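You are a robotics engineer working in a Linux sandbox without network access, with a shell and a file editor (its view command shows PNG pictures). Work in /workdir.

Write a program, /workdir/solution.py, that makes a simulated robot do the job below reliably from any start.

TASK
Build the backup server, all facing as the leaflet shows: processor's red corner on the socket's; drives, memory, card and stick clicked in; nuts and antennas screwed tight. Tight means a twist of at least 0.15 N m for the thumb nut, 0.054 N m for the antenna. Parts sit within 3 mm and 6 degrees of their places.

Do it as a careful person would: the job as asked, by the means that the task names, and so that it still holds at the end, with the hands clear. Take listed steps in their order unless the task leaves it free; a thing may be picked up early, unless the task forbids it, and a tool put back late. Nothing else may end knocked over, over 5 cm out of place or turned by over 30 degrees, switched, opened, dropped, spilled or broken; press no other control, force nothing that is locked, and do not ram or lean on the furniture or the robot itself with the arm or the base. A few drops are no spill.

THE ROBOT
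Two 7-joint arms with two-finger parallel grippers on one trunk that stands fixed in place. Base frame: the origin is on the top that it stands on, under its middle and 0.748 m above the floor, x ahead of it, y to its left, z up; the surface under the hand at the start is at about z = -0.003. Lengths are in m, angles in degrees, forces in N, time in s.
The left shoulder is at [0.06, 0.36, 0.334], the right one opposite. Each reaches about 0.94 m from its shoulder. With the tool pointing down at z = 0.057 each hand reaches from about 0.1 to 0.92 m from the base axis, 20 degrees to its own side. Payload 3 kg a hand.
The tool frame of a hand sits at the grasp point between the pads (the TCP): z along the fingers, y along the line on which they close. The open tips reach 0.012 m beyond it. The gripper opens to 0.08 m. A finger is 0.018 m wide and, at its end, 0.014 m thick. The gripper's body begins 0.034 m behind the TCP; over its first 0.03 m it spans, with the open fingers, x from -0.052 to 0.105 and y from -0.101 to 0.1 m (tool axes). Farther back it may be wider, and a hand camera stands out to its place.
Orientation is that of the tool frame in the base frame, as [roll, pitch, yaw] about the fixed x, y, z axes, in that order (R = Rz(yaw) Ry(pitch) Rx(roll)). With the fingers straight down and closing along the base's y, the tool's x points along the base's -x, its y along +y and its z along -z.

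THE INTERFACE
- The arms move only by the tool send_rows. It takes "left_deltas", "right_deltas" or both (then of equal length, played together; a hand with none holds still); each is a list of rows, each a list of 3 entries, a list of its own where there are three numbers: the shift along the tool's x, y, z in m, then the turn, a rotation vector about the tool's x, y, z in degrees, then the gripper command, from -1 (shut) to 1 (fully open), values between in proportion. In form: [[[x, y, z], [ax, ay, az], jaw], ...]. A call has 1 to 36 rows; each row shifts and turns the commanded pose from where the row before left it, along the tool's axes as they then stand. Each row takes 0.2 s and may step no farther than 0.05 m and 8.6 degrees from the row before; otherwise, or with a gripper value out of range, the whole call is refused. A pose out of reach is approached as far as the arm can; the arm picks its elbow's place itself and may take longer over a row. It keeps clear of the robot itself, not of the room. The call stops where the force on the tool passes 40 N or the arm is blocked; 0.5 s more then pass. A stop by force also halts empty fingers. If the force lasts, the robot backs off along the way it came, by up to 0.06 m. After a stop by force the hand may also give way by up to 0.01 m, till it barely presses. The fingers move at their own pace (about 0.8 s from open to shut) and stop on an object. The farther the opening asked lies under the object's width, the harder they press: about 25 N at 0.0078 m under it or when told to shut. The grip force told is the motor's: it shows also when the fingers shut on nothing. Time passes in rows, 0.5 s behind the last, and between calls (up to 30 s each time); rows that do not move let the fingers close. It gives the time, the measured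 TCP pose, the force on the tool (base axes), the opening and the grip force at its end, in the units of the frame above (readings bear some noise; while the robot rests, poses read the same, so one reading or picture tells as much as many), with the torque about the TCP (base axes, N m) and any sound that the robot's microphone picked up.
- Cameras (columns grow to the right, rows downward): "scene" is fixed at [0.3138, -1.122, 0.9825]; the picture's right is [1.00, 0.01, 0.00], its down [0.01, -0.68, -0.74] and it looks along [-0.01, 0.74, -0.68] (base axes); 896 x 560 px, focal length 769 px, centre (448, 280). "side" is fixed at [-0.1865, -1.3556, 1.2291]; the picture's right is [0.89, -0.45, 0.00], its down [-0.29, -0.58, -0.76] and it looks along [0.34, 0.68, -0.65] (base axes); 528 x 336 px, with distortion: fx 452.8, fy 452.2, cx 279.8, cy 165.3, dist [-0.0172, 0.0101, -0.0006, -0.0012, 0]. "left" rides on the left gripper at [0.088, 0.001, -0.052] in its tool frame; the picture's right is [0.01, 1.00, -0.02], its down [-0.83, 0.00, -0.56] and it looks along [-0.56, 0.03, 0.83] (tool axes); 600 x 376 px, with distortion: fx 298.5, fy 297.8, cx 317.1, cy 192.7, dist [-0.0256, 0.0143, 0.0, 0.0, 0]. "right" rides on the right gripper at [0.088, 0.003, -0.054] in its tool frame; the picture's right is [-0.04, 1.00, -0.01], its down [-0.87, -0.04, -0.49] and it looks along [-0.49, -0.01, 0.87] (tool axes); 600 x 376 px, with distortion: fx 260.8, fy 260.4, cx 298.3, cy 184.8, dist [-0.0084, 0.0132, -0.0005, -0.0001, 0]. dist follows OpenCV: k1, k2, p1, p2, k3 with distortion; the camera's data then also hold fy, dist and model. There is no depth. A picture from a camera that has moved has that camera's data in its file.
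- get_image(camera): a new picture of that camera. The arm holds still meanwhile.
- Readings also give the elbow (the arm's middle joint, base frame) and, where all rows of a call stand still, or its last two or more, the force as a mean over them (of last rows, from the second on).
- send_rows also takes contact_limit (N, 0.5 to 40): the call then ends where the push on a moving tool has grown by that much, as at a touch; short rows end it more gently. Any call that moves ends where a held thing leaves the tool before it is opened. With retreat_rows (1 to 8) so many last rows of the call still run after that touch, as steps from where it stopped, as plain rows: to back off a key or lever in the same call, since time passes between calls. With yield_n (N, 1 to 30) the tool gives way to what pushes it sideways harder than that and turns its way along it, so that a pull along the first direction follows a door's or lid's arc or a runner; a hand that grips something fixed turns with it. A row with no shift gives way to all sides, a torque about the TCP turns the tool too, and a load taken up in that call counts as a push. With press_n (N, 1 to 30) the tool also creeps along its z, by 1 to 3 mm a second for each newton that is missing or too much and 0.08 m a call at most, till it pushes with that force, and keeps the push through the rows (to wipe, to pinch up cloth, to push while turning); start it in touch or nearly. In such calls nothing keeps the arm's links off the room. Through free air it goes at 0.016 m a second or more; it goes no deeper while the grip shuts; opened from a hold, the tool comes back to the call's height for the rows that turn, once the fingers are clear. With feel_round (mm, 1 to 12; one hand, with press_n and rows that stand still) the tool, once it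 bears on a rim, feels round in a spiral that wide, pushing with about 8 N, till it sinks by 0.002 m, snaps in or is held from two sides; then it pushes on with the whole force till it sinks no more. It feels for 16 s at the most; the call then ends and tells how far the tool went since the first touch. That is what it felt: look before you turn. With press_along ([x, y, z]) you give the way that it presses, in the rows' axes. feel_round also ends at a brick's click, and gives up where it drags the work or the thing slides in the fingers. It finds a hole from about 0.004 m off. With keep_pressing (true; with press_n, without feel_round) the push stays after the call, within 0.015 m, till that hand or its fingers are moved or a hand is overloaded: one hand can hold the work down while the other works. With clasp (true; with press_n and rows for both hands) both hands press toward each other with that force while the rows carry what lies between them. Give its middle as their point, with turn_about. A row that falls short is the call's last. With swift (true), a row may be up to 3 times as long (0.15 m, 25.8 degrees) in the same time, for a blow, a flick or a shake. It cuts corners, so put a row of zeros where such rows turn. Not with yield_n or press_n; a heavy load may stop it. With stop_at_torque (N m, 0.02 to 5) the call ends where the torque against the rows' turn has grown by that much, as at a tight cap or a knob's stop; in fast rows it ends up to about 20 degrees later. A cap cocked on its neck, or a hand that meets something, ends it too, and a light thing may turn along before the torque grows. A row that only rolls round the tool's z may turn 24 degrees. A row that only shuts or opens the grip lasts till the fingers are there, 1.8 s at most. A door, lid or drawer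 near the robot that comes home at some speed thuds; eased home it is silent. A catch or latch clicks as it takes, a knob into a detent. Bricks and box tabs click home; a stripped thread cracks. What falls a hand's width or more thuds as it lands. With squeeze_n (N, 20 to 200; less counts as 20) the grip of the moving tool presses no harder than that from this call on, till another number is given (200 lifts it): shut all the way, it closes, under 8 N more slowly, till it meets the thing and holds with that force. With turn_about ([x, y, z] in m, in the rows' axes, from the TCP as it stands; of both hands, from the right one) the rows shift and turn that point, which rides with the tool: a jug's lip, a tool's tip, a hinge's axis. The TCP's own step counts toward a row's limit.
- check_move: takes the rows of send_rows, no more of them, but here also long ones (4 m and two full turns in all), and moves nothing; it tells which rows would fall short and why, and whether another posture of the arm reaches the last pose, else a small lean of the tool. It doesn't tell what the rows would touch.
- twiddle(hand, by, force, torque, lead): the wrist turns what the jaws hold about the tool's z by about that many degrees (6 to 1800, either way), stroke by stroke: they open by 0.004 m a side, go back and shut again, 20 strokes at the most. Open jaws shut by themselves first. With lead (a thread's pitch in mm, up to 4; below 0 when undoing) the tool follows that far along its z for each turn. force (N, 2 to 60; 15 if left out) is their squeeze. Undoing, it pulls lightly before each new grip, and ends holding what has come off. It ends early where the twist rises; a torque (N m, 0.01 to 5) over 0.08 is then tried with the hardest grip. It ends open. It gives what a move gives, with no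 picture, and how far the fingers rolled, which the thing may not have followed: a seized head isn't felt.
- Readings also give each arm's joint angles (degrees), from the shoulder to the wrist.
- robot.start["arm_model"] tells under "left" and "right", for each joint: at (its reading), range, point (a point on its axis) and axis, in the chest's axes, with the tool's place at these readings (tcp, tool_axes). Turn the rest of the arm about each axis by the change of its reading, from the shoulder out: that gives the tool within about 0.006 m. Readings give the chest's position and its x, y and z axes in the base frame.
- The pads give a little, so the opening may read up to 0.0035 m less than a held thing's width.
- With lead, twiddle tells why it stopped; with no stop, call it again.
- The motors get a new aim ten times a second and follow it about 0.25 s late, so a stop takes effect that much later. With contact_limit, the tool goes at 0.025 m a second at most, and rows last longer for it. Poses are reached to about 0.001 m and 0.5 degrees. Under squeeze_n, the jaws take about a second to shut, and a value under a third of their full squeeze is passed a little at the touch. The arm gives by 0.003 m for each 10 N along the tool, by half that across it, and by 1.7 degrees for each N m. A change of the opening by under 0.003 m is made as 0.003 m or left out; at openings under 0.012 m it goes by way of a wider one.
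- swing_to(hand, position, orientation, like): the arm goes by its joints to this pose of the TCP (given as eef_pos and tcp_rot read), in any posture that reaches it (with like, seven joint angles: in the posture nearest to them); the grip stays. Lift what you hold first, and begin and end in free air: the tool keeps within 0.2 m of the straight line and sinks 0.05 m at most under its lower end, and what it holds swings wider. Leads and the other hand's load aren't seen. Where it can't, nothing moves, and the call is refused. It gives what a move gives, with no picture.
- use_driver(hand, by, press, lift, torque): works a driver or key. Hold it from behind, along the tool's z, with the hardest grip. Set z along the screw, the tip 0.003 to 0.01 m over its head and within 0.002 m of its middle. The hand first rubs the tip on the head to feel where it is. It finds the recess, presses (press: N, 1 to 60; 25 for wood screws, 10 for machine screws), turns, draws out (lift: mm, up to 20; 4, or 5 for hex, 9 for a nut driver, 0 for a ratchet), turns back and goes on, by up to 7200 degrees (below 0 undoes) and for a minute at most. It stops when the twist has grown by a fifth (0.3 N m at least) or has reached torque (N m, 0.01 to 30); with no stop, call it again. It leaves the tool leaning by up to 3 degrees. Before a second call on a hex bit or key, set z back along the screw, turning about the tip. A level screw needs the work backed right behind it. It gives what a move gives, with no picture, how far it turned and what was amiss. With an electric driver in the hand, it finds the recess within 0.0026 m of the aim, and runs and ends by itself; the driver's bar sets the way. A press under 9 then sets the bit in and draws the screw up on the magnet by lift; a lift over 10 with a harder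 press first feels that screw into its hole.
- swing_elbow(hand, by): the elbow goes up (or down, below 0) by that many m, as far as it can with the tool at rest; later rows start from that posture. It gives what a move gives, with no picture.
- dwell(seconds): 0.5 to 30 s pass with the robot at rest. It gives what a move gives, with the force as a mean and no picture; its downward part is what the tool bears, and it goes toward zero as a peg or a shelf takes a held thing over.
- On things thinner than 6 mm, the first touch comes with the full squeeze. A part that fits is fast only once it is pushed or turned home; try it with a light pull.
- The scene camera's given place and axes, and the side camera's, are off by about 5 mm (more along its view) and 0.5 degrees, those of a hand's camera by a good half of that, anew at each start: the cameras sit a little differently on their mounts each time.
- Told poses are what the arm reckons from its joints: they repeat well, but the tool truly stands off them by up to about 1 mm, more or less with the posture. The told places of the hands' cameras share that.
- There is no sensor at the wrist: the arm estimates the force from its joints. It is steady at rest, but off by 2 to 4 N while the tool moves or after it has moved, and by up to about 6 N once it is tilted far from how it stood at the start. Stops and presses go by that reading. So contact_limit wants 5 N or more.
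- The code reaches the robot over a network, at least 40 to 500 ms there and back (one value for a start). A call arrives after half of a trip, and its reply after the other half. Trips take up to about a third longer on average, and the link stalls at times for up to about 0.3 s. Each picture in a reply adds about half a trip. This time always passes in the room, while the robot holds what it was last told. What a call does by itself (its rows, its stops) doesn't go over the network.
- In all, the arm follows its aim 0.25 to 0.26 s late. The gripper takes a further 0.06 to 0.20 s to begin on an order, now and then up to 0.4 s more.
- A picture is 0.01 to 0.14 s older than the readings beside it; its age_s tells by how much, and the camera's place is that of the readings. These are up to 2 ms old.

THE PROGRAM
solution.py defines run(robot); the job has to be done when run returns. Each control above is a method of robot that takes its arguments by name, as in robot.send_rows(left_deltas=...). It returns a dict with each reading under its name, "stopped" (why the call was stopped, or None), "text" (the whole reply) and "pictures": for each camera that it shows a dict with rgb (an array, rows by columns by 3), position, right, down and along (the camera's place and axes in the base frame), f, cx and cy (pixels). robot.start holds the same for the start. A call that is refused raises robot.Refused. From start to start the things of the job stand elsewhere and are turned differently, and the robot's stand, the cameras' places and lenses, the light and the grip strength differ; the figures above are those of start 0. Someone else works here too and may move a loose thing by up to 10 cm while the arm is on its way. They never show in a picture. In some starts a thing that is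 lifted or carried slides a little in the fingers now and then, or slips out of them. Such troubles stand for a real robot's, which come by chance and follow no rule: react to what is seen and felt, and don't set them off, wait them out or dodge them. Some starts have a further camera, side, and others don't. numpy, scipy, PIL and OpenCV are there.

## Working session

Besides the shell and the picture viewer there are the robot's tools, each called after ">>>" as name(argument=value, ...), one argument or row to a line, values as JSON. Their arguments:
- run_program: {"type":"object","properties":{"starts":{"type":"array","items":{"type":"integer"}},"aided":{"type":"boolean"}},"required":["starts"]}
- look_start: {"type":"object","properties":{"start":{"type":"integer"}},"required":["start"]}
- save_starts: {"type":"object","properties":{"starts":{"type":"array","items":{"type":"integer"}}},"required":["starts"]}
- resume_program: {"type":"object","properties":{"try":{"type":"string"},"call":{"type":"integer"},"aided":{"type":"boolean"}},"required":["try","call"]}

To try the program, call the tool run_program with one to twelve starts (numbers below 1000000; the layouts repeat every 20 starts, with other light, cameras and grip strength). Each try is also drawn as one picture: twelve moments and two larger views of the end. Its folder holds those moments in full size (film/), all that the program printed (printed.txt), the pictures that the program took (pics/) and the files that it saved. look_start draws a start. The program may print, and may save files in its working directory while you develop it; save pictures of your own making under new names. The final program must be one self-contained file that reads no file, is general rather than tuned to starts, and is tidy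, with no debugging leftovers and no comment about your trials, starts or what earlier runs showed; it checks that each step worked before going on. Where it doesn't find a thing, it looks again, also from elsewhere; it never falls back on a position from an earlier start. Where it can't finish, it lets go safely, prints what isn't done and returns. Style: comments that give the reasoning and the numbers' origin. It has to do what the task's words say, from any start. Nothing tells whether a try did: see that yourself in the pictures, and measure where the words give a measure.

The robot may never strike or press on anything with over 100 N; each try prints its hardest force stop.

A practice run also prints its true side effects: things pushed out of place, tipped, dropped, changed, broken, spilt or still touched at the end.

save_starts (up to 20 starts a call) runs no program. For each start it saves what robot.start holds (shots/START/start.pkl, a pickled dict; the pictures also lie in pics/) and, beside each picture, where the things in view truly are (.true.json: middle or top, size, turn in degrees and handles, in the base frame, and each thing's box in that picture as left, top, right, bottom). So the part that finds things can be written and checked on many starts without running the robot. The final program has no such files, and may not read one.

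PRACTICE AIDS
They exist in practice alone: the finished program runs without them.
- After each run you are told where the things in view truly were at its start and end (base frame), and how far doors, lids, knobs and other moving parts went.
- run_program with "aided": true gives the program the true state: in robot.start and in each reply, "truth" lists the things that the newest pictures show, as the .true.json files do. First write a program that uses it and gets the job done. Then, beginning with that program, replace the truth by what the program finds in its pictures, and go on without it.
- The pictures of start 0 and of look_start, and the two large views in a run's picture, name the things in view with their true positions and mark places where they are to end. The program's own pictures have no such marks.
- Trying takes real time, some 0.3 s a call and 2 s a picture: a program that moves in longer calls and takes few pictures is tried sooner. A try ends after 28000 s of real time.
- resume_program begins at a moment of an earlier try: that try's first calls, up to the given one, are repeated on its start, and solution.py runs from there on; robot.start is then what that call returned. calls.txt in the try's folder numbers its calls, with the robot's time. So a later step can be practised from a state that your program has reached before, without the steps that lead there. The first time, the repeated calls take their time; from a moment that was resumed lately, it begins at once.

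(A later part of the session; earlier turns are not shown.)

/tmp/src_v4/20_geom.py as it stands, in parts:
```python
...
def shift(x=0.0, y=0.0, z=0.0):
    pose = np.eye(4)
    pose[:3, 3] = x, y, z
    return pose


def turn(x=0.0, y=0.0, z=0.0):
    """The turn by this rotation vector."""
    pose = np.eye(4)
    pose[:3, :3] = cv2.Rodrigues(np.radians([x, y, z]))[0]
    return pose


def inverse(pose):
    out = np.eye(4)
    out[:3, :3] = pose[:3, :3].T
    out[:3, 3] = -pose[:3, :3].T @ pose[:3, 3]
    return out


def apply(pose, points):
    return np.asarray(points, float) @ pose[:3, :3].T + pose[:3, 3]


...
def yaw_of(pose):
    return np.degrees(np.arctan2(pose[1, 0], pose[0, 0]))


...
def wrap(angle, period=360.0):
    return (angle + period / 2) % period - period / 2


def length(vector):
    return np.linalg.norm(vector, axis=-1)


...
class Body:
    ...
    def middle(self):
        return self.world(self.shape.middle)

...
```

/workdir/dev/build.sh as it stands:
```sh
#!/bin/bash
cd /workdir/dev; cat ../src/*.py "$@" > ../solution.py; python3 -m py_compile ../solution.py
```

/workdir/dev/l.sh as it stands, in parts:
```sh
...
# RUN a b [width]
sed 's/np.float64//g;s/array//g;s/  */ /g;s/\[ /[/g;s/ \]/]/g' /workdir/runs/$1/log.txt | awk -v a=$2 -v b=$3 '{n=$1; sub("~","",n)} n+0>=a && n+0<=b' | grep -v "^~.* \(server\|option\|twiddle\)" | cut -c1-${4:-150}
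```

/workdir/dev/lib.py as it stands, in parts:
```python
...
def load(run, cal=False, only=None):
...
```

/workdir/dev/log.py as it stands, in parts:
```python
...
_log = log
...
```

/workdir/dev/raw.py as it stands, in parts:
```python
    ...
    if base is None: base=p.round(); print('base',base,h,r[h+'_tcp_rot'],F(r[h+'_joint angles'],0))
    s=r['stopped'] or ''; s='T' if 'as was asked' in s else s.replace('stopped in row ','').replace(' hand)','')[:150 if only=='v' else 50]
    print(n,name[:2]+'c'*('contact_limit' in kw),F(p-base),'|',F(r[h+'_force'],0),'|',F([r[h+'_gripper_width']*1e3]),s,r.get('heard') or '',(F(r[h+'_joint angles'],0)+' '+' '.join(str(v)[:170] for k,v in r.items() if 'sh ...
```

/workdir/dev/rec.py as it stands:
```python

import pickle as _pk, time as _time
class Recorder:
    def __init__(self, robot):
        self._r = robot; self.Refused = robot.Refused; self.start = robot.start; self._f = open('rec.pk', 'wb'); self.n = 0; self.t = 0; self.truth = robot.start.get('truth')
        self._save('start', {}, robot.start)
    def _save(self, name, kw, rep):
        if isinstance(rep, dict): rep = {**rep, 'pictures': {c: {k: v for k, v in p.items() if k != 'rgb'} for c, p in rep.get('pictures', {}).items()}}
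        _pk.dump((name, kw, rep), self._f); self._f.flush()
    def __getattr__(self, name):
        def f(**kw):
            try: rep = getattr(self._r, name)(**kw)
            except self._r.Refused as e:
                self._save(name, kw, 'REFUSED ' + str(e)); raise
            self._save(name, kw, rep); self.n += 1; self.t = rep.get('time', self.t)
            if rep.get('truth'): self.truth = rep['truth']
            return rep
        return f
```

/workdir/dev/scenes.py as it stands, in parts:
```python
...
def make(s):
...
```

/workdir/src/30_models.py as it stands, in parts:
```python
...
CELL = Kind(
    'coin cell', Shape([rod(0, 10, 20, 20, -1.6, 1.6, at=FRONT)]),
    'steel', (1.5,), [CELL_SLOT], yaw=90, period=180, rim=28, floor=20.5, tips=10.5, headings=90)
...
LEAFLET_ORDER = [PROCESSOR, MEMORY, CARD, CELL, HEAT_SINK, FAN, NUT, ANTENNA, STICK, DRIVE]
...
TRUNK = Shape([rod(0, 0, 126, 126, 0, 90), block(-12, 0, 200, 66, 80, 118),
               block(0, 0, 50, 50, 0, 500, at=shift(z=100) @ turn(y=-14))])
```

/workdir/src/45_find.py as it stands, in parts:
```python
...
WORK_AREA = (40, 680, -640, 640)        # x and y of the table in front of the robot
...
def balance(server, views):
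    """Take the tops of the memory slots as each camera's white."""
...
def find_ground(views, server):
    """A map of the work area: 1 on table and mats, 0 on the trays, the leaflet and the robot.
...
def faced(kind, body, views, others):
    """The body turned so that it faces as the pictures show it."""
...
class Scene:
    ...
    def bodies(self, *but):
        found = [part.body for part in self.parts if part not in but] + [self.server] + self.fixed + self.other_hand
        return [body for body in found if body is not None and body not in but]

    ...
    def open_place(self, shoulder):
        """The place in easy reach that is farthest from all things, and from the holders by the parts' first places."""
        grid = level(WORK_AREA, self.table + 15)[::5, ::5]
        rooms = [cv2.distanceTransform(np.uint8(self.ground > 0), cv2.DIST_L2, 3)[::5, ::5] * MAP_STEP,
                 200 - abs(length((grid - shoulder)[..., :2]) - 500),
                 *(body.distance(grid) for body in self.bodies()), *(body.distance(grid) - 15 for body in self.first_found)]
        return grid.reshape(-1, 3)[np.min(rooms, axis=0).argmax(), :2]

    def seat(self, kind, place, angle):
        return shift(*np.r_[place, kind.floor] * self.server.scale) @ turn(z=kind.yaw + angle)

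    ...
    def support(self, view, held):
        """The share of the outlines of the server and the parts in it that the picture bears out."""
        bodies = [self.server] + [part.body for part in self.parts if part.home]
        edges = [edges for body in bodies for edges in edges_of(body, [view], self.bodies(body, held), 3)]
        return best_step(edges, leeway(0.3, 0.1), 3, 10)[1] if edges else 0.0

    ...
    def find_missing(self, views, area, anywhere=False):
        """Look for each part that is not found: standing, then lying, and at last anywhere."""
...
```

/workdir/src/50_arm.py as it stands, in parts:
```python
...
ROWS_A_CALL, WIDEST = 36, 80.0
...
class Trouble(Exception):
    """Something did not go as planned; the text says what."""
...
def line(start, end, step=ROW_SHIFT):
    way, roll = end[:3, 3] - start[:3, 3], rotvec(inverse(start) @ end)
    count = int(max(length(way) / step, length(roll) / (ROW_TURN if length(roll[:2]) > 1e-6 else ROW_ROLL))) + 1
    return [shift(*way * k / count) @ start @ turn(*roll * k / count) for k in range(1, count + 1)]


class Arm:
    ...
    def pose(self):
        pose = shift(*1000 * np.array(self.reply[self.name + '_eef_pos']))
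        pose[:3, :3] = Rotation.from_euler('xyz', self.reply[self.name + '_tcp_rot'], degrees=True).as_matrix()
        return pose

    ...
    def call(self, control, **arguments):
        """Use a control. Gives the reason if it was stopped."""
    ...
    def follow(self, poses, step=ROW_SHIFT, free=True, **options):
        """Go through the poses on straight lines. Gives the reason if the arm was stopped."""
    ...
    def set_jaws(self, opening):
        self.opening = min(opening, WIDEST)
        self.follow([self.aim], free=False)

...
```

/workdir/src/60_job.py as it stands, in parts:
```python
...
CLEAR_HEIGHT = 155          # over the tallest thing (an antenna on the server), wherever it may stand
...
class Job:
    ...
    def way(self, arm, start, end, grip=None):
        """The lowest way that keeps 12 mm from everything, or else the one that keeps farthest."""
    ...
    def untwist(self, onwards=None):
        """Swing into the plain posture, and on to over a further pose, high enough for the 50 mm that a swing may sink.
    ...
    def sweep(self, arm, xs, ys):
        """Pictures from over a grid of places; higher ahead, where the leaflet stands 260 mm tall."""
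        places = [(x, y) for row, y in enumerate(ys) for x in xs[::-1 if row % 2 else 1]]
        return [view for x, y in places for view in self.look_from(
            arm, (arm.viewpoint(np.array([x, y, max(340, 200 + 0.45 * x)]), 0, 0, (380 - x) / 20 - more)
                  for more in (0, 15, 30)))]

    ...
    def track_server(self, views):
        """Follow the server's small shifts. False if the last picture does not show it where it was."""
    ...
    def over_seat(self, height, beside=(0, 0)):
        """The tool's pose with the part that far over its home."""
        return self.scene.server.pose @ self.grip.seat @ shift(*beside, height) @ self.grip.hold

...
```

```bash
cd /workdir && cat >> dev/log.py <<'E'
SEEN = {}
def note_truth(job):
    T = REC.truth or []; srv = [t for t in T if t['name'] == 'backup server']
    if not srv or job.scene.server is None: return
    S = srv[0]['size'][0] / .28; B = shift(srv[0]['centre'][0] * 1e3, srv[0]['centre'][1] * 1e3, srv[0]['foot_top_z'][0] * 1e3) @ turn(z=srv[0]['yaw'])
    for k in LEAFLET_ORDER:
        for i, place in enumerate(k.places):
            for t in T:
                if t['name'] == k.name:
                    off = apply(inverse(B), np.array(t['centre']) * 1e3) - np.r_[place, k.floor + k.shape.middle[2]] * S
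                    if length(off) < 13: SEEN[k.name, i] = off, 0 if k.tight else wrap(t['yaw'] - srv[0]['yaw'], k.period), 0 if k is CELL else t['tilt']
_look = Job.look
def look_(job, arm):
    v = _look(job, arm); note_truth(job); return v
Job.look = look_
_build = Job.build
def build_(job):
    _build(job)
    if REC.truth:
        x, y = job.scene.server.middle[:2]; job.sweep(job.working, (x - 40, x + 60), (y - 70, y + 70))
        bad = [(k.name, i, *([s[0].round(1).tolist(), round(s[1]), s[2]] if s else ['missing'])) for k in LEAFLET_ORDER for i in range(len(k.places)) for s in [SEEN.get((k.name, i))] if not s or length(s[0]) > 2.6 or abs(s[1]) > 4 or s[2] > 4]
        _log('VERDICT', bad or 'good')
Job.build = build_
E
cat > dev/drop.py <<'E'
RNG = np.random.default_rng(int(_time.time()))
_bring = Job.bring
def bring_(job, rim):
    g = job.grip; a = g.arm
    if not getattr(g.part, 'dropped', 0) and RNG.random() < 0.8:
        g.part.dropped = 1
        top = job.over_seat(CLEAR_HEIGHT - g.seat[2, 3]); way = job.way(a, a.aim, top, g) + [job.over_seat(rim + 16)]
        poses = [p for x, y in zip([a.aim] + way, way) for p in line(x, y, 30)]
        k = RNG.integers(1, len(poses) + 1); poses = (poses + poses[-1:] * 3)[:k + 2]
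        if len(poses) > 8: a.follow(poses[:-6], 30); poses = poses[-6:]
        rows, aim = a.rows([p for x, y in zip([a.aim] + poses, poses) for p in line(x, y, 40)], a.aim)
        for r in rows[-2:]: r[2] = min(2 * (g.width + 14) / WIDEST - 1, 1)
        a.call('send_rows', **{a.name + '_deltas': rows}); a.aim = a.pose; a.set_jaws(0)
        log('  DROP', g.part.kind.name, a.pose[:3, 3].round())
        raise Trouble('the held thing left the tool (test)')
    _bring(job, rim)
Job.bring = bring_
Job.run_down = lambda *a: None
Job.tighten = lambda *a: True
E
bash dev/build.sh rec.py log.py && cat > /tmp/t.py <<'E'
exec(open('/workdir/dev/scenes.py').read())
views,mounts,T=load('/workdir/runs/027_start71',cal=True,only=range(100)); B=load.server; balance(B,views)
job=make(11); sc=job.scene; sc.server=B; sc.table=B.pose[2,3]
for p in sc.parts: p.body=None
sc.ground,sc.first_views=find_ground(views[:18],B),views[:18]
def log(*a,quiet=False):
    if not quiet or 'proc' in a[1]: print(*a)
sc.find_missing(views[:18],WORK_AREA); sc.first_found=[p.body for p in sc.parts if p.body]
for p in sc.parts:
    if p.kind.front:
        t=min([t for t in T if t['name']==p.kind.name],key=lambda t:length(np.array(t['centre'])*1e3-p.body.middle)); faced(p.kind,p.body,views[:18],sc.bodies(p))
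        print(p.kind.name,round(wrap(t['yaw']+p.kind.yaw-yaw_of(p.body.pose))),faced.note)
print([sc.open_place(a.shoulder) for a in job.arms], B.middle, sc.support(views[20],None)); job.track_server(views[20:22])
E
python3 /tmp/t.py
```

```text
  found network card 0.38 0 (array([0.26, 0.41]), array([ 240.1, -475.6,    3. ,    0. ,    0. ,  -84.9]), '')
  found processor 0.54 0 (array([0.29, 0.55]), array([ 220.9,  136.9,   12.3,   -0. ,   -0. , -164. ]), '')
hard drive 0 [0.47, 0.0]
hard drive 0 [0.06, -0.12]
hard drive 0 [0.24, -0.08]
hard drive 0 [0.2, 0.0]
network card 1 [0.0, -0.45]
processor 1 [2.01, -1.3, -1.3, -1.35]
[array([430., 530.]), array([ 440., -540.])] [279.53 -96.55  32.57] 0.5426532836374472Traceback (most recent call last):
  File "/tmp/t.py", line 13, in <module>
    print([sc.open_place(a.shoulder) for a in job.arms], B.middle, sc.support(views[20],None)); job.track_server(views[20:22])
                                                                                                ~~~~~~~~~~~~~~~~^^^^^^^^^^^^^^
  File "/workdir/src/60_job.py", line 192, in track_server
    log('  server', len(views), six(inverse(before.pose) @ server.pose), [round(f[1], 2) for f in fits], quiet=score > .42 and apart(before.pose, server.pose).max() < 1.5) #dev
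    ~~~^^^^^^^^^^^^^^^^^^^^^^^^^^^^^^^^^^^^^^^^^^^^^^^^^^^^^^^^^^^^^^^^^^^^^^^^^^^^^^^^^^^^^^^^^^^^^^^^^^^^^^^^^^^^^^^^^^^^^^^^^^^^^^^^^^^^^^^^^^^^^^^^^^^^^^^^^^^^^^^^^^^^
  File "/tmp/t.py", line 7, in log
    if not quiet or 'proc' in a[1]: print(*a)
                    ^^^^^^^^^^^^^^
TypeError: argument of type 'int' is not iterable
```

```bash
cd /workdir && rm -rf /tmp/src_v5 && cp -r src /tmp/src_v5 && bash dev/build.sh rec.py log.py && python3 -m pyflakes solution.py 2>&1 | head
```

```text
python3.13: No module named pyflakes
```

>>> run_program(
  starts=[88,96,91,89,92,81,95,83],
  aided=true,
)

```text
start 88: the program ran to its end; ended at 3314 s after 2510 calls; force stops 0; side effects: none; picture: runs/033_start88/film.png
truly, at the start (base frame, m): backup server middle [0.305, -0.149, 0.039], turned 178.0 degrees; coin cell middle [0.237, 0.131, 0.016], turned -14.0 degrees; processor middle [0.288, 0.094, 0.017], turned -5.0 degrees; heat sink middle [0.363, 0.229, 0.02], turned -92.0 degrees; cooling fan middle [0.457, 0.226, 0.011], turned -92.0 degrees; hard drive middle [0.253, -0.388, 0.057], turned 1.0 degrees; hard drive middle [0.289, -0.394, 0.057], turned 0.0 degrees; hard drive middle [0.357, -0.385, 0.057], turned 1.0 degrees; hard drive middle [0.409, -0.384, 0.057], turned 1.0 degrees; memory module middle [0.209, 0.238, 0.022], turned 73.0 degrees; memory module middle [0.28, 0.237, 0.022], turned -92.0 degrees; network card middle [0.27, -0.514, 0.03], turned -172.0 degrees; boot stick middle [0.326, -0.499, 0.032], turned 96.0 degrees; thumb nut middle [0.345, 0.107, 0.014], turned -53.0 degrees; antenna middle [0.485, -0.419, 0.057], turned -2.0 degrees; thumb nut middle [0.449, 0.066, 0.014], turned -34.0 degrees
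truly, at the end (base frame, m): backup server middle [0.305, -0.149, 0.039], turned 178.0 degrees; coin cell middle [0.237, 0.131, 0.016], turned -14.0 degrees; processor middle [0.392, -0.114, 0.024], turned 178.0 degrees; heat sink middle [0.363, 0.229, 0.02], turned -92.0 degrees; cooling fan middle [0.457, 0.226, 0.011], turned -92.0 degrees; hard drive middle [0.253, -0.388, 0.057], turned 1.0 degrees; hard drive middle [0.289, -0.394, 0.057], turned 0.0 degrees; hard drive middle [0.357, -0.385, 0.057], turned 1.0 degrees; hard drive middle [0.409, -0.384, 0.057], turned 1.0 degrees; memory module middle [0.389, -0.191, 0.029], turned 1.0 degrees; memory module middle [0.28, 0.237, 0.022], turned -92.0 degrees; network card middle [0.27, -0.514, 0.03], turned -172.0 degrees; boot stick middle [0.326, -0.499, 0.032], turned 96.0 degrees; thumb nut middle [0.345, 0.107, 0.014], turned -53.0 degrees; antenna middle [0.485, -0.419, 0.057], turned -2.0 degrees; thumb nut middle [0.449, 0.066, 0.014], turned -34.0 degrees
TIME UP

start 96: the program ran to its end; ended at 1679 s after 944 calls; force stops 2, the hardest at 44 N; side effects: none; picture: runs/033_start96/film.png
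truly, at the start (base frame, m): backup server middle [0.268, -0.037, 0.03], turned -11.0 degrees; processor middle [0.325, 0.184, 0.01], turned -5.0 degrees; heat sink middle [0.398, 0.308, 0.012], turned -95.0 degrees; cooling fan middle [0.483, 0.301, 0.005], turned -95.0 degrees; hard drive middle [0.224, -0.301, 0.047], turned -5.0 degrees; hard drive middle [0.272, -0.304, 0.047], turned -5.0 degrees; hard drive middle [0.301, -0.299, 0.047], turned -7.0 degrees; hard drive middle [0.352, -0.293, 0.047], turned -2.0 degrees; memory module middle [0.258, 0.333, 0.014], turned 72.0 degrees; memory module middle [0.343, 0.312, 0.014], turned 82.0 degrees; network card middle [0.218, -0.42, 0.022], turned 175.0 degrees; boot stick middle [0.305, -0.421, 0.024], turned 90.0 degrees; thumb nut middle [0.39, 0.147, 0.007], turned -104.0 degrees; antenna middle [0.415, -0.329, 0.047], turned -77.0 degrees; thumb nut middle [0.501, 0.172, 0.007], turned 66.0 degrees; antenna middle [0.431, -0.413, 0.047], turned 175.0 degrees
truly, at the end (base frame, m): backup server middle [0.268, -0.037, 0.03], turned -11.0 degrees; coin cell middle [0.248, -0.082, 0.021], turned 169.0 degrees; processor middle [0.184, -0.055, 0.016], turned -11.0 degrees; heat sink middle [0.184, -0.055, 0.032], turned 168.0 degrees; cooling fan middle [0.184, -0.055, 0.051], turned 169.0 degrees; hard drive middle [0.299, -0.047, 0.059], turned -11.0 degrees; hard drive middle [0.326, -0.052, 0.059], turned -11.0 degrees; hard drive middle [0.352, -0.058, 0.059], turned -11.0 degrees; hard drive middle [0.378, -0.063, 0.059], turned -11.0 degrees; memory module middle [0.201, 0.029, 0.027], turned -11.0 degrees; memory module middle [0.195, 0.001, 0.027], turned -11.0 degrees; network card middle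 [0.266, 0.003, 0.035], turned -12.0 degrees; boot stick middle [0.327, -0.113, 0.036], turned 169.0 degrees; thumb nut middle [0.217, -0.062, 0.065], turned 12.0 degrees; antenna middle [0.315, 0.02, 0.068], turned 149.0 degrees; thumb nut middle [0.15, -0.048, 0.065], turned 117.0 degrees
The server is built.

start 91: the program ran to its end; ended at 3185 s after 1526 calls; force stops 2, the hardest at 63 N; side effects: none; picture: runs/033_start91/film.png
truly, at the start (base frame, m): backup server middle [0.279, -0.097, 0.033], turned -26.0 degrees; processor middle [0.221, 0.136, 0.014], turned -163.0 degrees; heat sink middle [0.262, 0.269, 0.016], turned -80.0 degrees; cooling fan middle [0.345, 0.283, 0.008], turned -80.0 degrees; hard drive middle [0.203, -0.362, 0.049], turned 3.0 degrees; hard drive middle [0.244, -0.362, 0.049], turned 7.0 degrees; hard drive middle [0.317, -0.35, 0.049], turned 6.0 degrees; hard drive middle [0.384, -0.341, 0.049], turned 10.0 degrees; memory module middle [0.119, 0.245, 0.018], turned 88.0 degrees; memory module middle [0.198, 0.261, 0.018], turned 103.0 degrees; network card middle [0.24, -0.476, 0.025], turned -174.0 degrees; boot stick middle [0.314, -0.457, 0.027], turned -84.0 degrees; thumb nut middle [0.28, 0.148, 0.01], turned -75.0 degrees; antenna middle [0.418, -0.359, 0.049], turned 155.0 degrees; thumb nut middle [0.291, 0.109, 0.01], turned 148.0 degrees; antenna middle [0.443, -0.431, 0.049], turned -174.0 degrees
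truly, at the end (base frame, m): backup server middle [0.278, -0.096, 0.033], turned -26.0 degrees; processor middle [0.195, -0.092, 0.019], turned -26.0 degrees; heat sink middle [0.194, -0.093, 0.035], turned -26.0 degrees; cooling fan middle [0.193, -0.092, 0.053], turned 153.0 degrees; hard drive middle [0.305, -0.113, 0.062], turned -27.0 degrees; hard drive middle [0.329, -0.125, 0.062], turned -26.0 degrees; hard drive middle [0.352, -0.137, 0.062], turned -26.0 degrees; hard drive middle [0.376, -0.148, 0.062], turned -26.0 degrees; memory module middle [0.232, -0.017, 0.031], turned 153.0 degrees; memory module middle [0.219, -0.042, 0.03], turned 154.0 degrees; network card middle [0.286, -0.058, 0.037], turned -27.0 degrees; boot stick middle [0.315, -0.183, 0.04], turned -26.0 degrees; thumb nut middle [0.224, -0.107, 0.067], turned 38.0 degrees; antenna middle [0.337, -0.054, 0.07], turned -38.0 degrees; thumb nut middle [0.164, -0.077, 0.065], turned -159.0 degrees; antenna middle [0.404, -0.087, 0.07], turned -12.0 degrees
The server is built.

start 89: the program ran to its end; ended at 1826 s after 1099 calls; force stops 0; side effects: none; picture: runs/033_start89/film.png
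truly, at the start (base frame, m): backup server middle [0.26, 0.057, 0.036], turned 13.0 degrees; coin cell middle [0.265, 0.309, 0.013], turned -7.0 degrees; processor middle [0.332, 0.26, 0.015], turned -179.0 degrees; heat sink middle [0.41, 0.391, 0.017], turned -97.0 degrees; cooling fan middle [0.502, 0.38, 0.009], turned -97.0 degrees; hard drive middle [0.207, -0.196, 0.055], turned -6.0 degrees; hard drive middle [0.244, -0.19, 0.055], turned -7.0 degrees; hard drive middle [0.331, -0.209, 0.055], turned -8.0 degrees; hard drive middle [0.362, -0.213, 0.055], turned -6.0 degrees; memory module middle [0.283, 0.391, 0.019], turned 84.0 degrees; memory module middle [0.347, 0.396, 0.019], turned 99.0 degrees; network card middle [0.196, -0.324, 0.028], turned 174.0 degrees; boot stick middle [0.245, -0.321, 0.03], turned 99.0 degrees; thumb nut middle [0.454, 0.243, 0.011], turned -92.0 degrees; antenna middle [0.419, -0.246, 0.055], turned 29.0 degrees; thumb nut middle [0.483, 0.197, 0.011], turned -178.0 degrees
truly, at the end (base frame, m): backup server middle [0.259, 0.056, 0.036], turned 14.0 degrees; coin cell middle [0.259, 0.003, 0.027], turned 14.0 degrees; processor middle [0.185, 0.0, 0.021], turned 14.0 degrees; heat sink middle [0.186, -0.001, 0.039], turned -166.0 degrees; cooling fan middle [0.185, 0.001, 0.06], turned -166.0 degrees; hard drive middle [0.379, 0.081, 0.068], turned 14.0 degrees; hard drive middle [0.351, 0.074, 0.068], turned 13.0 degrees; hard drive middle [0.295, 0.06, 0.068], turned 14.0 degrees; hard drive middle [0.323, 0.067, 0.068], turned 14.0 degrees; memory module middle [0.163, 0.09, 0.033], turned 13.0 degrees; memory module middle [0.17, 0.06, 0.033], turned -166.0 degrees; network card middle [0.239, 0.094, 0.041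], turned 13.0 degrees; boot stick middle [0.352, 0.008, 0.043], turned 13.0 degrees; thumb nut middle [0.221, 0.009, 0.073], turned -65.0 degrees; antenna middle [0.279, 0.133, 0.077], turned -121.0 degrees; thumb nut middle [0.149, -0.009, 0.076], turned -55.0 degrees
The server is built.

start 92: the program ran to its end; ended at 1910 s after 1091 calls; force stops 0; side effects: none; picture: runs/033_start92/film.png
truly, at the start (base frame, m): backup server middle [0.325, 0.099, 0.041], turned 18.0 degrees; coin cell middle [0.248, 0.42, 0.018], turned -9.0 degrees; processor middle [0.313, 0.35, 0.02], turned 179.0 degrees; heat sink middle [0.404, 0.478, 0.022], turned -98.0 degrees; cooling fan middle [0.496, 0.465, 0.014], turned -98.0 degrees; hard drive middle [0.215, -0.127, 0.06], turned -6.0 degrees; hard drive middle [0.266, -0.133, 0.06], turned -6.0 degrees; hard drive middle [0.317, -0.138, 0.06], turned -6.0 degrees; hard drive middle [0.344, -0.149, 0.06], turned 0.0 degrees; memory module middle [0.252, 0.505, 0.024], turned 77.0 degrees; memory module middle [0.31, 0.5, 0.024], turned 93.0 degrees; network card middle [0.203, -0.255, 0.033], turned 174.0 degrees; boot stick middle [0.259, -0.27, 0.035], turned -88.0 degrees; thumb nut middle [0.379, 0.304, 0.016], turned 99.0 degrees; antenna middle [0.426, -0.171, 0.06], turned 165.0 degrees; thumb nut middle [0.485, 0.3, 0.016], turned -20.0 degrees
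truly, at the end (base frame, m): backup server middle [0.324, 0.099, 0.041], turned 18.0 degrees; processor middle [0.254, 0.037, 0.026], turned 18.0 degrees; heat sink middle [0.254, 0.036, 0.043], turned -162.0 degrees; cooling fan middle [0.253, 0.036, 0.064], turned -162.0 degrees; hard drive middle [0.359, 0.106, 0.073], turned 18.0 degrees; hard drive middle [0.386, 0.115, 0.073], turned 19.0 degrees; hard drive middle [0.413, 0.124, 0.073], turned 18.0 degrees; hard drive middle [0.441, 0.133, 0.073], turned 18.0 degrees; memory module middle [0.225, 0.125, 0.038], turned 18.0 degrees; memory module middle [0.235, 0.096, 0.038], turned 18.0 degrees; network card middle [0.3, 0.135, 0.046], turned 19.0 degrees; boot stick middle [0.42, 0.058, 0.048], turned 19.0 degrees; thumb nut middle [0.289, 0.048, 0.079], turned 165.0 degrees; antenna middle [0.337, 0.177, 0.082], turned -9.0 degrees; thumb nut middle [0.219, 0.025, 0.079], turned 92.0 degrees; antenna middle [0.416, 0.203, 0.082], turned 1.0 degrees
The server is built.

start 81: the program ran to its end; ended at 3303 s after 1983 calls; force stops 6, the hardest at 46 N; side effects: server memory1 is still touched; picture: runs/033_start81/film.png
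truly, at the start (base frame, m): backup server middle [0.399, -0.067, 0.041], turned 92.0 degrees; coin cell middle [0.251, 0.221, 0.018], turned -16.0 degrees; processor middle [0.296, 0.174, 0.019], turned 174.0 degrees; heat sink middle [0.367, 0.308, 0.022], turned -94.0 degrees; cooling fan middle [0.459, 0.302, 0.013], turned -94.0 degrees; hard drive middle [0.229, -0.301, 0.059], turned 1.0 degrees; hard drive middle [0.281, -0.301, 0.059], turned 1.0 degrees; hard drive middle [0.354, -0.3, 0.059], turned 175.0 degrees; hard drive middle [0.4, -0.277, 0.059], turned 6.0 degrees; memory module middle [0.222, 0.318, 0.024], turned 85.0 degrees; memory module middle [0.278, 0.335, 0.024], turned 86.0 degrees; network card middle [0.234, -0.43, 0.032], turned -179.0 degrees; boot stick middle [0.321, -0.436, 0.034], turned 101.0 degrees; thumb nut middle [0.436, 0.178, 0.016], turned 83.0 degrees; antenna middle [0.456, -0.333, 0.059], turned 55.0 degrees; thumb nut middle [0.429, 0.135, 0.016], turned 164.0 degrees
truly, at the end (base frame, m): backup server middle [0.399, -0.067, 0.041], turned 92.0 degrees; coin cell middle [0.251, 0.221, 0.018], turned -16.0 degrees; processor middle [0.439, -0.152, 0.026], turned 92.0 degrees; heat sink middle [0.367, 0.308, 0.022], turned -94.0 degrees; cooling fan middle [0.459, 0.302, 0.013], turned -94.0 degrees; hard drive middle [0.228, -0.3, 0.059], turned 0.0 degrees; hard drive middle [0.279, -0.3, 0.059], turned 0.0 degrees; hard drive middle [0.352, -0.3, 0.059], turned 174.0 degrees; hard drive middle [0.399, -0.278, 0.059], turned 5.0 degrees; memory module middle [0.298, -0.159, 0.008], turned -88.0 degrees; memory module middle [0.278, 0.335, 0.024], turned 86.0 degrees; network card middle [0.358, -0.079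, 0.046], turned 91.0 degrees; boot stick middle [0.319, -0.436, 0.034], turned 101.0 degrees; thumb nut middle [0.436, 0.178, 0.016], turned 83.0 degrees; antenna middle [0.454, -0.334, 0.059], turned 54.0 degrees; thumb nut middle [0.429, 0.135, 0.016], turned 164.0 degrees
TIME UP

start 95: the program ran to its end; ended at 3316 s after 2216 calls; force stops 1, the hardest at 40 N; side effects: none; picture: runs/033_start95/film.png
truly, at the start (base frame, m): backup server middle [0.303, 0.013, 0.033], turned 173.0 degrees; coin cell middle [0.289, 0.188, 0.012], turned -17.0 degrees; processor middle [0.348, 0.173, 0.013], turned 0.0 degrees; heat sink middle [0.416, 0.299, 0.015], turned -93.0 degrees; cooling fan middle [0.504, 0.295, 0.008], turned -93.0 degrees; hard drive middle [0.236, -0.318, 0.051], turned -4.0 degrees; hard drive middle [0.277, -0.32, 0.051], turned 12.0 degrees; hard drive middle [0.349, -0.317, 0.051], turned -3.0 degrees; hard drive middle [0.412, -0.322, 0.051], turned -2.0 degrees; memory module middle [0.29, 0.31, 0.017], turned 88.0 degrees; memory module middle [0.323, 0.295, 0.017], turned 103.0 degrees; network card middle [0.262, -0.427, 0.025], turned 163.0 degrees; boot stick middle [0.339, -0.432, 0.027], turned 81.0 degrees; thumb nut middle [0.393, 0.148, 0.01], turned -178.0 degrees; antenna middle [0.453, -0.31, 0.051], turned -45.0 degrees; thumb nut middle [0.466, 0.168, 0.01], turned 172.0 degrees
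truly, at the end (base frame, m): backup server middle [0.302, 0.016, 0.033], turned 174.0 degrees; coin cell middle [0.319, 0.064, 0.024], turned -6.0 degrees; processor middle [0.386, 0.042, 0.019], turned 174.0 degrees; heat sink middle [0.386, 0.043, 0.035], turned -6.0 degrees; cooling fan middle [0.386, 0.042, 0.055], turned -6.0 degrees; hard drive middle [0.269, 0.012, 0.077], turned -6.0 degrees; hard drive middle [0.277, -0.32, 0.051], turned 12.0 degrees; hard drive middle [0.349, -0.317, 0.051], turned -3.0 degrees; hard drive middle [0.412, -0.322, 0.051], turned -2.0 degrees; memory module middle [0.377, -0.045, 0.03], turned -6.0 degrees; memory module middle [0.38, -0.016, 0.031], turned -6.0 degrees; network card middle [0.309, -0.024, 0.038], turned 174.0 degrees; boot stick middle [0.235, 0.088, 0.04], turned -6.0 degrees; thumb nut middle [0.352, 0.046, 0.068], turned -39.0 degrees; antenna middle [0.261, -0.046, 0.072], turned -123.0 degrees; thumb nut middle [0.421, 0.039, 0.068], turned -36.0 degrees
TIME UP

start 83: the program ran to its end; ended at 1974 s after 1052 calls; force stops 1, the hardest at 41 N; side effects: none; picture: runs/033_start83/film.png
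truly, at the start (base frame, m): backup server middle [0.297, -0.07, 0.03], turned -26.0 degrees; processor middle [0.299, 0.206, 0.01], turned 173.0 degrees; heat sink middle [0.357, 0.335, 0.012], turned -89.0 degrees; cooling fan middle [0.443, 0.336, 0.005], turned -89.0 degrees; hard drive middle [0.241, -0.289, 0.047], turned 0.0 degrees; hard drive middle [0.289, -0.289, 0.047], turned 0.0 degrees; hard drive middle [0.337, -0.289, 0.047], turned 0.0 degrees; hard drive middle [0.385, -0.288, 0.047], turned 0.0 degrees; memory module middle [0.246, 0.323, 0.014], turned 90.0 degrees; memory module middle [0.292, 0.349, 0.014], turned 95.0 degrees; network card middle [0.244, -0.409, 0.022], turned -180.0 degrees; boot stick middle [0.322, -0.41, 0.024], turned -112.0 degrees; thumb nut middle [0.441, 0.152, -0.001], turned 116.0 degrees; antenna middle [0.458, -0.298, 0.047], turned -67.0 degrees; thumb nut middle [0.375, 0.19, 0.007], turned 172.0 degrees; antenna middle [0.458, -0.384, 0.047], turned -180.0 degrees
truly, at the end (base frame, m): backup server middle [0.296, -0.069, 0.03], turned -26.0 degrees; processor middle [0.208, -0.064, 0.016], turned -26.0 degrees; heat sink middle [0.208, -0.065, 0.033], turned -26.0 degrees; cooling fan middle [0.209, -0.065, 0.054], turned -26.0 degrees; hard drive middle [0.323, -0.087, 0.06], turned -26.0 degrees; hard drive middle [0.347, -0.099, 0.06], turned -26.0 degrees; hard drive middle [0.371, -0.111, 0.06], turned -26.0 degrees; hard drive middle [0.396, -0.123, 0.06], turned -26.0 degrees; memory module middle [0.247, 0.013, 0.028], turned -27.0 degrees; memory module middle [0.234, -0.013, 0.027], turned -27.0 degrees; network card middle [0.303, -0.03, 0.035], turned -27.0 degrees; boot stick middle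 [0.333, -0.159, 0.036], turned 154.0 degrees; thumb nut middle [0.441, 0.152, -0.001], turned 116.0 degrees; antenna middle [0.356, -0.026, 0.068], turned -164.0 degrees; thumb nut middle [0.24, -0.08, 0.064], turned -150.0 degrees; antenna middle [0.425, -0.06, 0.068], turned 114.0 degrees
Not done: thumb nut
```

```bash
cd /workdir && for r in runs/033_*; do echo "## $r $(tail -1 $r/printed.txt | cut -c1-80)"; grep "VERDICT\|TROUBLE\|GIVEN\|END\|NO SWING\|Error\|passed its\|AGAIN" $r/log.txt | sed 's/np.float64//g;s/  */ /g;s/stopped in //' | cut -c1-130 | head -9; done
```

```text
## runs/033_start81 TIME UP
151 TROUBLE the fingers met something
196 STOP row 5 (right hand): the force on the tool passed its limit at 40 N (the readings are from after the None [ 346. -155. 56.
200 STOP row 5 (right hand): the force on the tool passed its limit at 40 N (the readings are from after the None [ 345. -155. 56.
204 STOP row 5 (right hand): the force on the tool passed its limit at 40 N (the readings are from after the None [ 344. -154. 56.
208 STOP row 5 (right hand): the force on the tool passed its limit at 46 N (the readings are from after the None [ 344. -154. 56.
210 STOP row 5 (right hand): the force on the tool passed its limit at 44 N (the readings are from after the None [ 344. -156. 56.
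218 STOP row 5 (right hand): the force on the tool passed its limit at 40 N (the readings are from after the None [ 345. -154. 55.
242 TROUBLE it is not home
254 TROUBLE the fingers did not close on it
## runs/033_start83 Not done: thumb nut
126 STOP row 9 (right hand): the force on the tool passed its limit at 41 N (the readings are from after the None [209. -67. 26.]
430 TROUBLE the hand fell short
445 TROUBLE the hand fell short
460 TROUBLE the hand fell short
475 TROUBLE the hand fell short
490 TROUBLE the fingers met something
505 TROUBLE the fingers met something
520 TROUBLE the hand fell short
535 TROUBLE the hand fell short
## runs/033_start88 TIME UP
146 TROUBLE it is not home
164 TROUBLE row 4 (right hand): the held thing left the tool; the commanded pose 
182 TROUBLE the fingers did not close on it
436 TROUBLE it is nowhere to be seen
515 TROUBLE it is nowhere to be seen
594 TROUBLE it is nowhere to be seen
673 TROUBLE it is nowhere to be seen
752 TROUBLE it is nowhere to be seen
831 TROUBLE it is nowhere to be seen
## runs/033_start89 The server is built.
161 TROUBLE the hand fell short
171 TROUBLE the hand fell short
1096 VERDICT [('antenna', 1, 'missing')]
1099 END 1825s
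## runs/033_start91 The server is built.
248 TROUBLE it is not home
258 TROUBLE the hand fell short
292 TROUBLE it is not home
328 STOP row 2 (left hand): the force on the tool passed its limit at 42 N (the readings are from after the None [231. -18. 40.]
328 TROUBLE row 2 (left hand): the force on the tool passed its limit at 42 N (th
375 TROUBLE it is not home
400 STOP row 2 (left hand): the force on the tool passed its limit at 63 N (the readings are from after the None [232. -18. 40.]
400 TROUBLE row 2 (left hand): the force on the tool passed its limit at 63 N (th
632 TROUBLE it was moved
## runs/033_start92 The server is built.
801 TROUBLE it does not enter its seat
857 TROUBLE it is not home
1088 VERDICT [('antenna', 1, 'missing')]
1091 END 1909s
## runs/033_start95 TIME UP
121 TROUBLE row 1 (left hand): the held thing left the tool; the commanded pose i
141 TROUBLE the fingers did not close on it
219 TROUBLE it is nowhere to be seen
298 TROUBLE it is nowhere to be seen
377 TROUBLE it is nowhere to be seen
456 TROUBLE it is nowhere to be seen
535 TROUBLE it is nowhere to be seen
614 TROUBLE it is nowhere to be seen
693 TROUBLE it is nowhere to be seen
## runs/033_start96 The server is built.
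168 STOP row 5 (right hand): the force on the tool passed its limit at 44 N (the readings are from after the None [201. 30. 44.]
174 STOP row 5 (right hand): the force on the tool passed its limit at 40 N (the readings are from after the None [201. 31. 44.]
245 TROUBLE the hand fell short
941 VERDICT [('antenna', 1, 'missing')]
944 END 1679s
```

```bash
cd /workdir && wc -l src/* && cat dev/build.sh && cat dev/l.sh && ls runs | tail -12
```

```text
     6 src/10_head.py
   209 src/20_geom.py
   139 src/30_models.py
   244 src/40_vision.py
   301 src/45_find.py
   258 src/50_arm.py
   133 src/55_grip.py
   721 src/60_job.py
  2011 total
#!/bin/bash
cd /workdir/dev; cat ../src/*.py "$@" > ../solution.py; python3 -m py_compile ../solution.py
#!/bin/bash
# RUN a b [width]
sed 's/np.float64//g;s/array//g;s/  */ /g;s/\[ /[/g;s/ \]/]/g' /workdir/runs/$1/log.txt | awk -v a=$2 -v b=$3 '{n=$1; sub("~","",n)} n+0>=a && n+0<=b' | grep -v "^~.* \(server\|option\|twiddle\)" | cut -c1-${4:-150}
029_start76
030_start76
031_start76
032_start68
033_start81
033_start83
033_start88
033_start89
033_start91
033_start92
033_start95
033_start96
```

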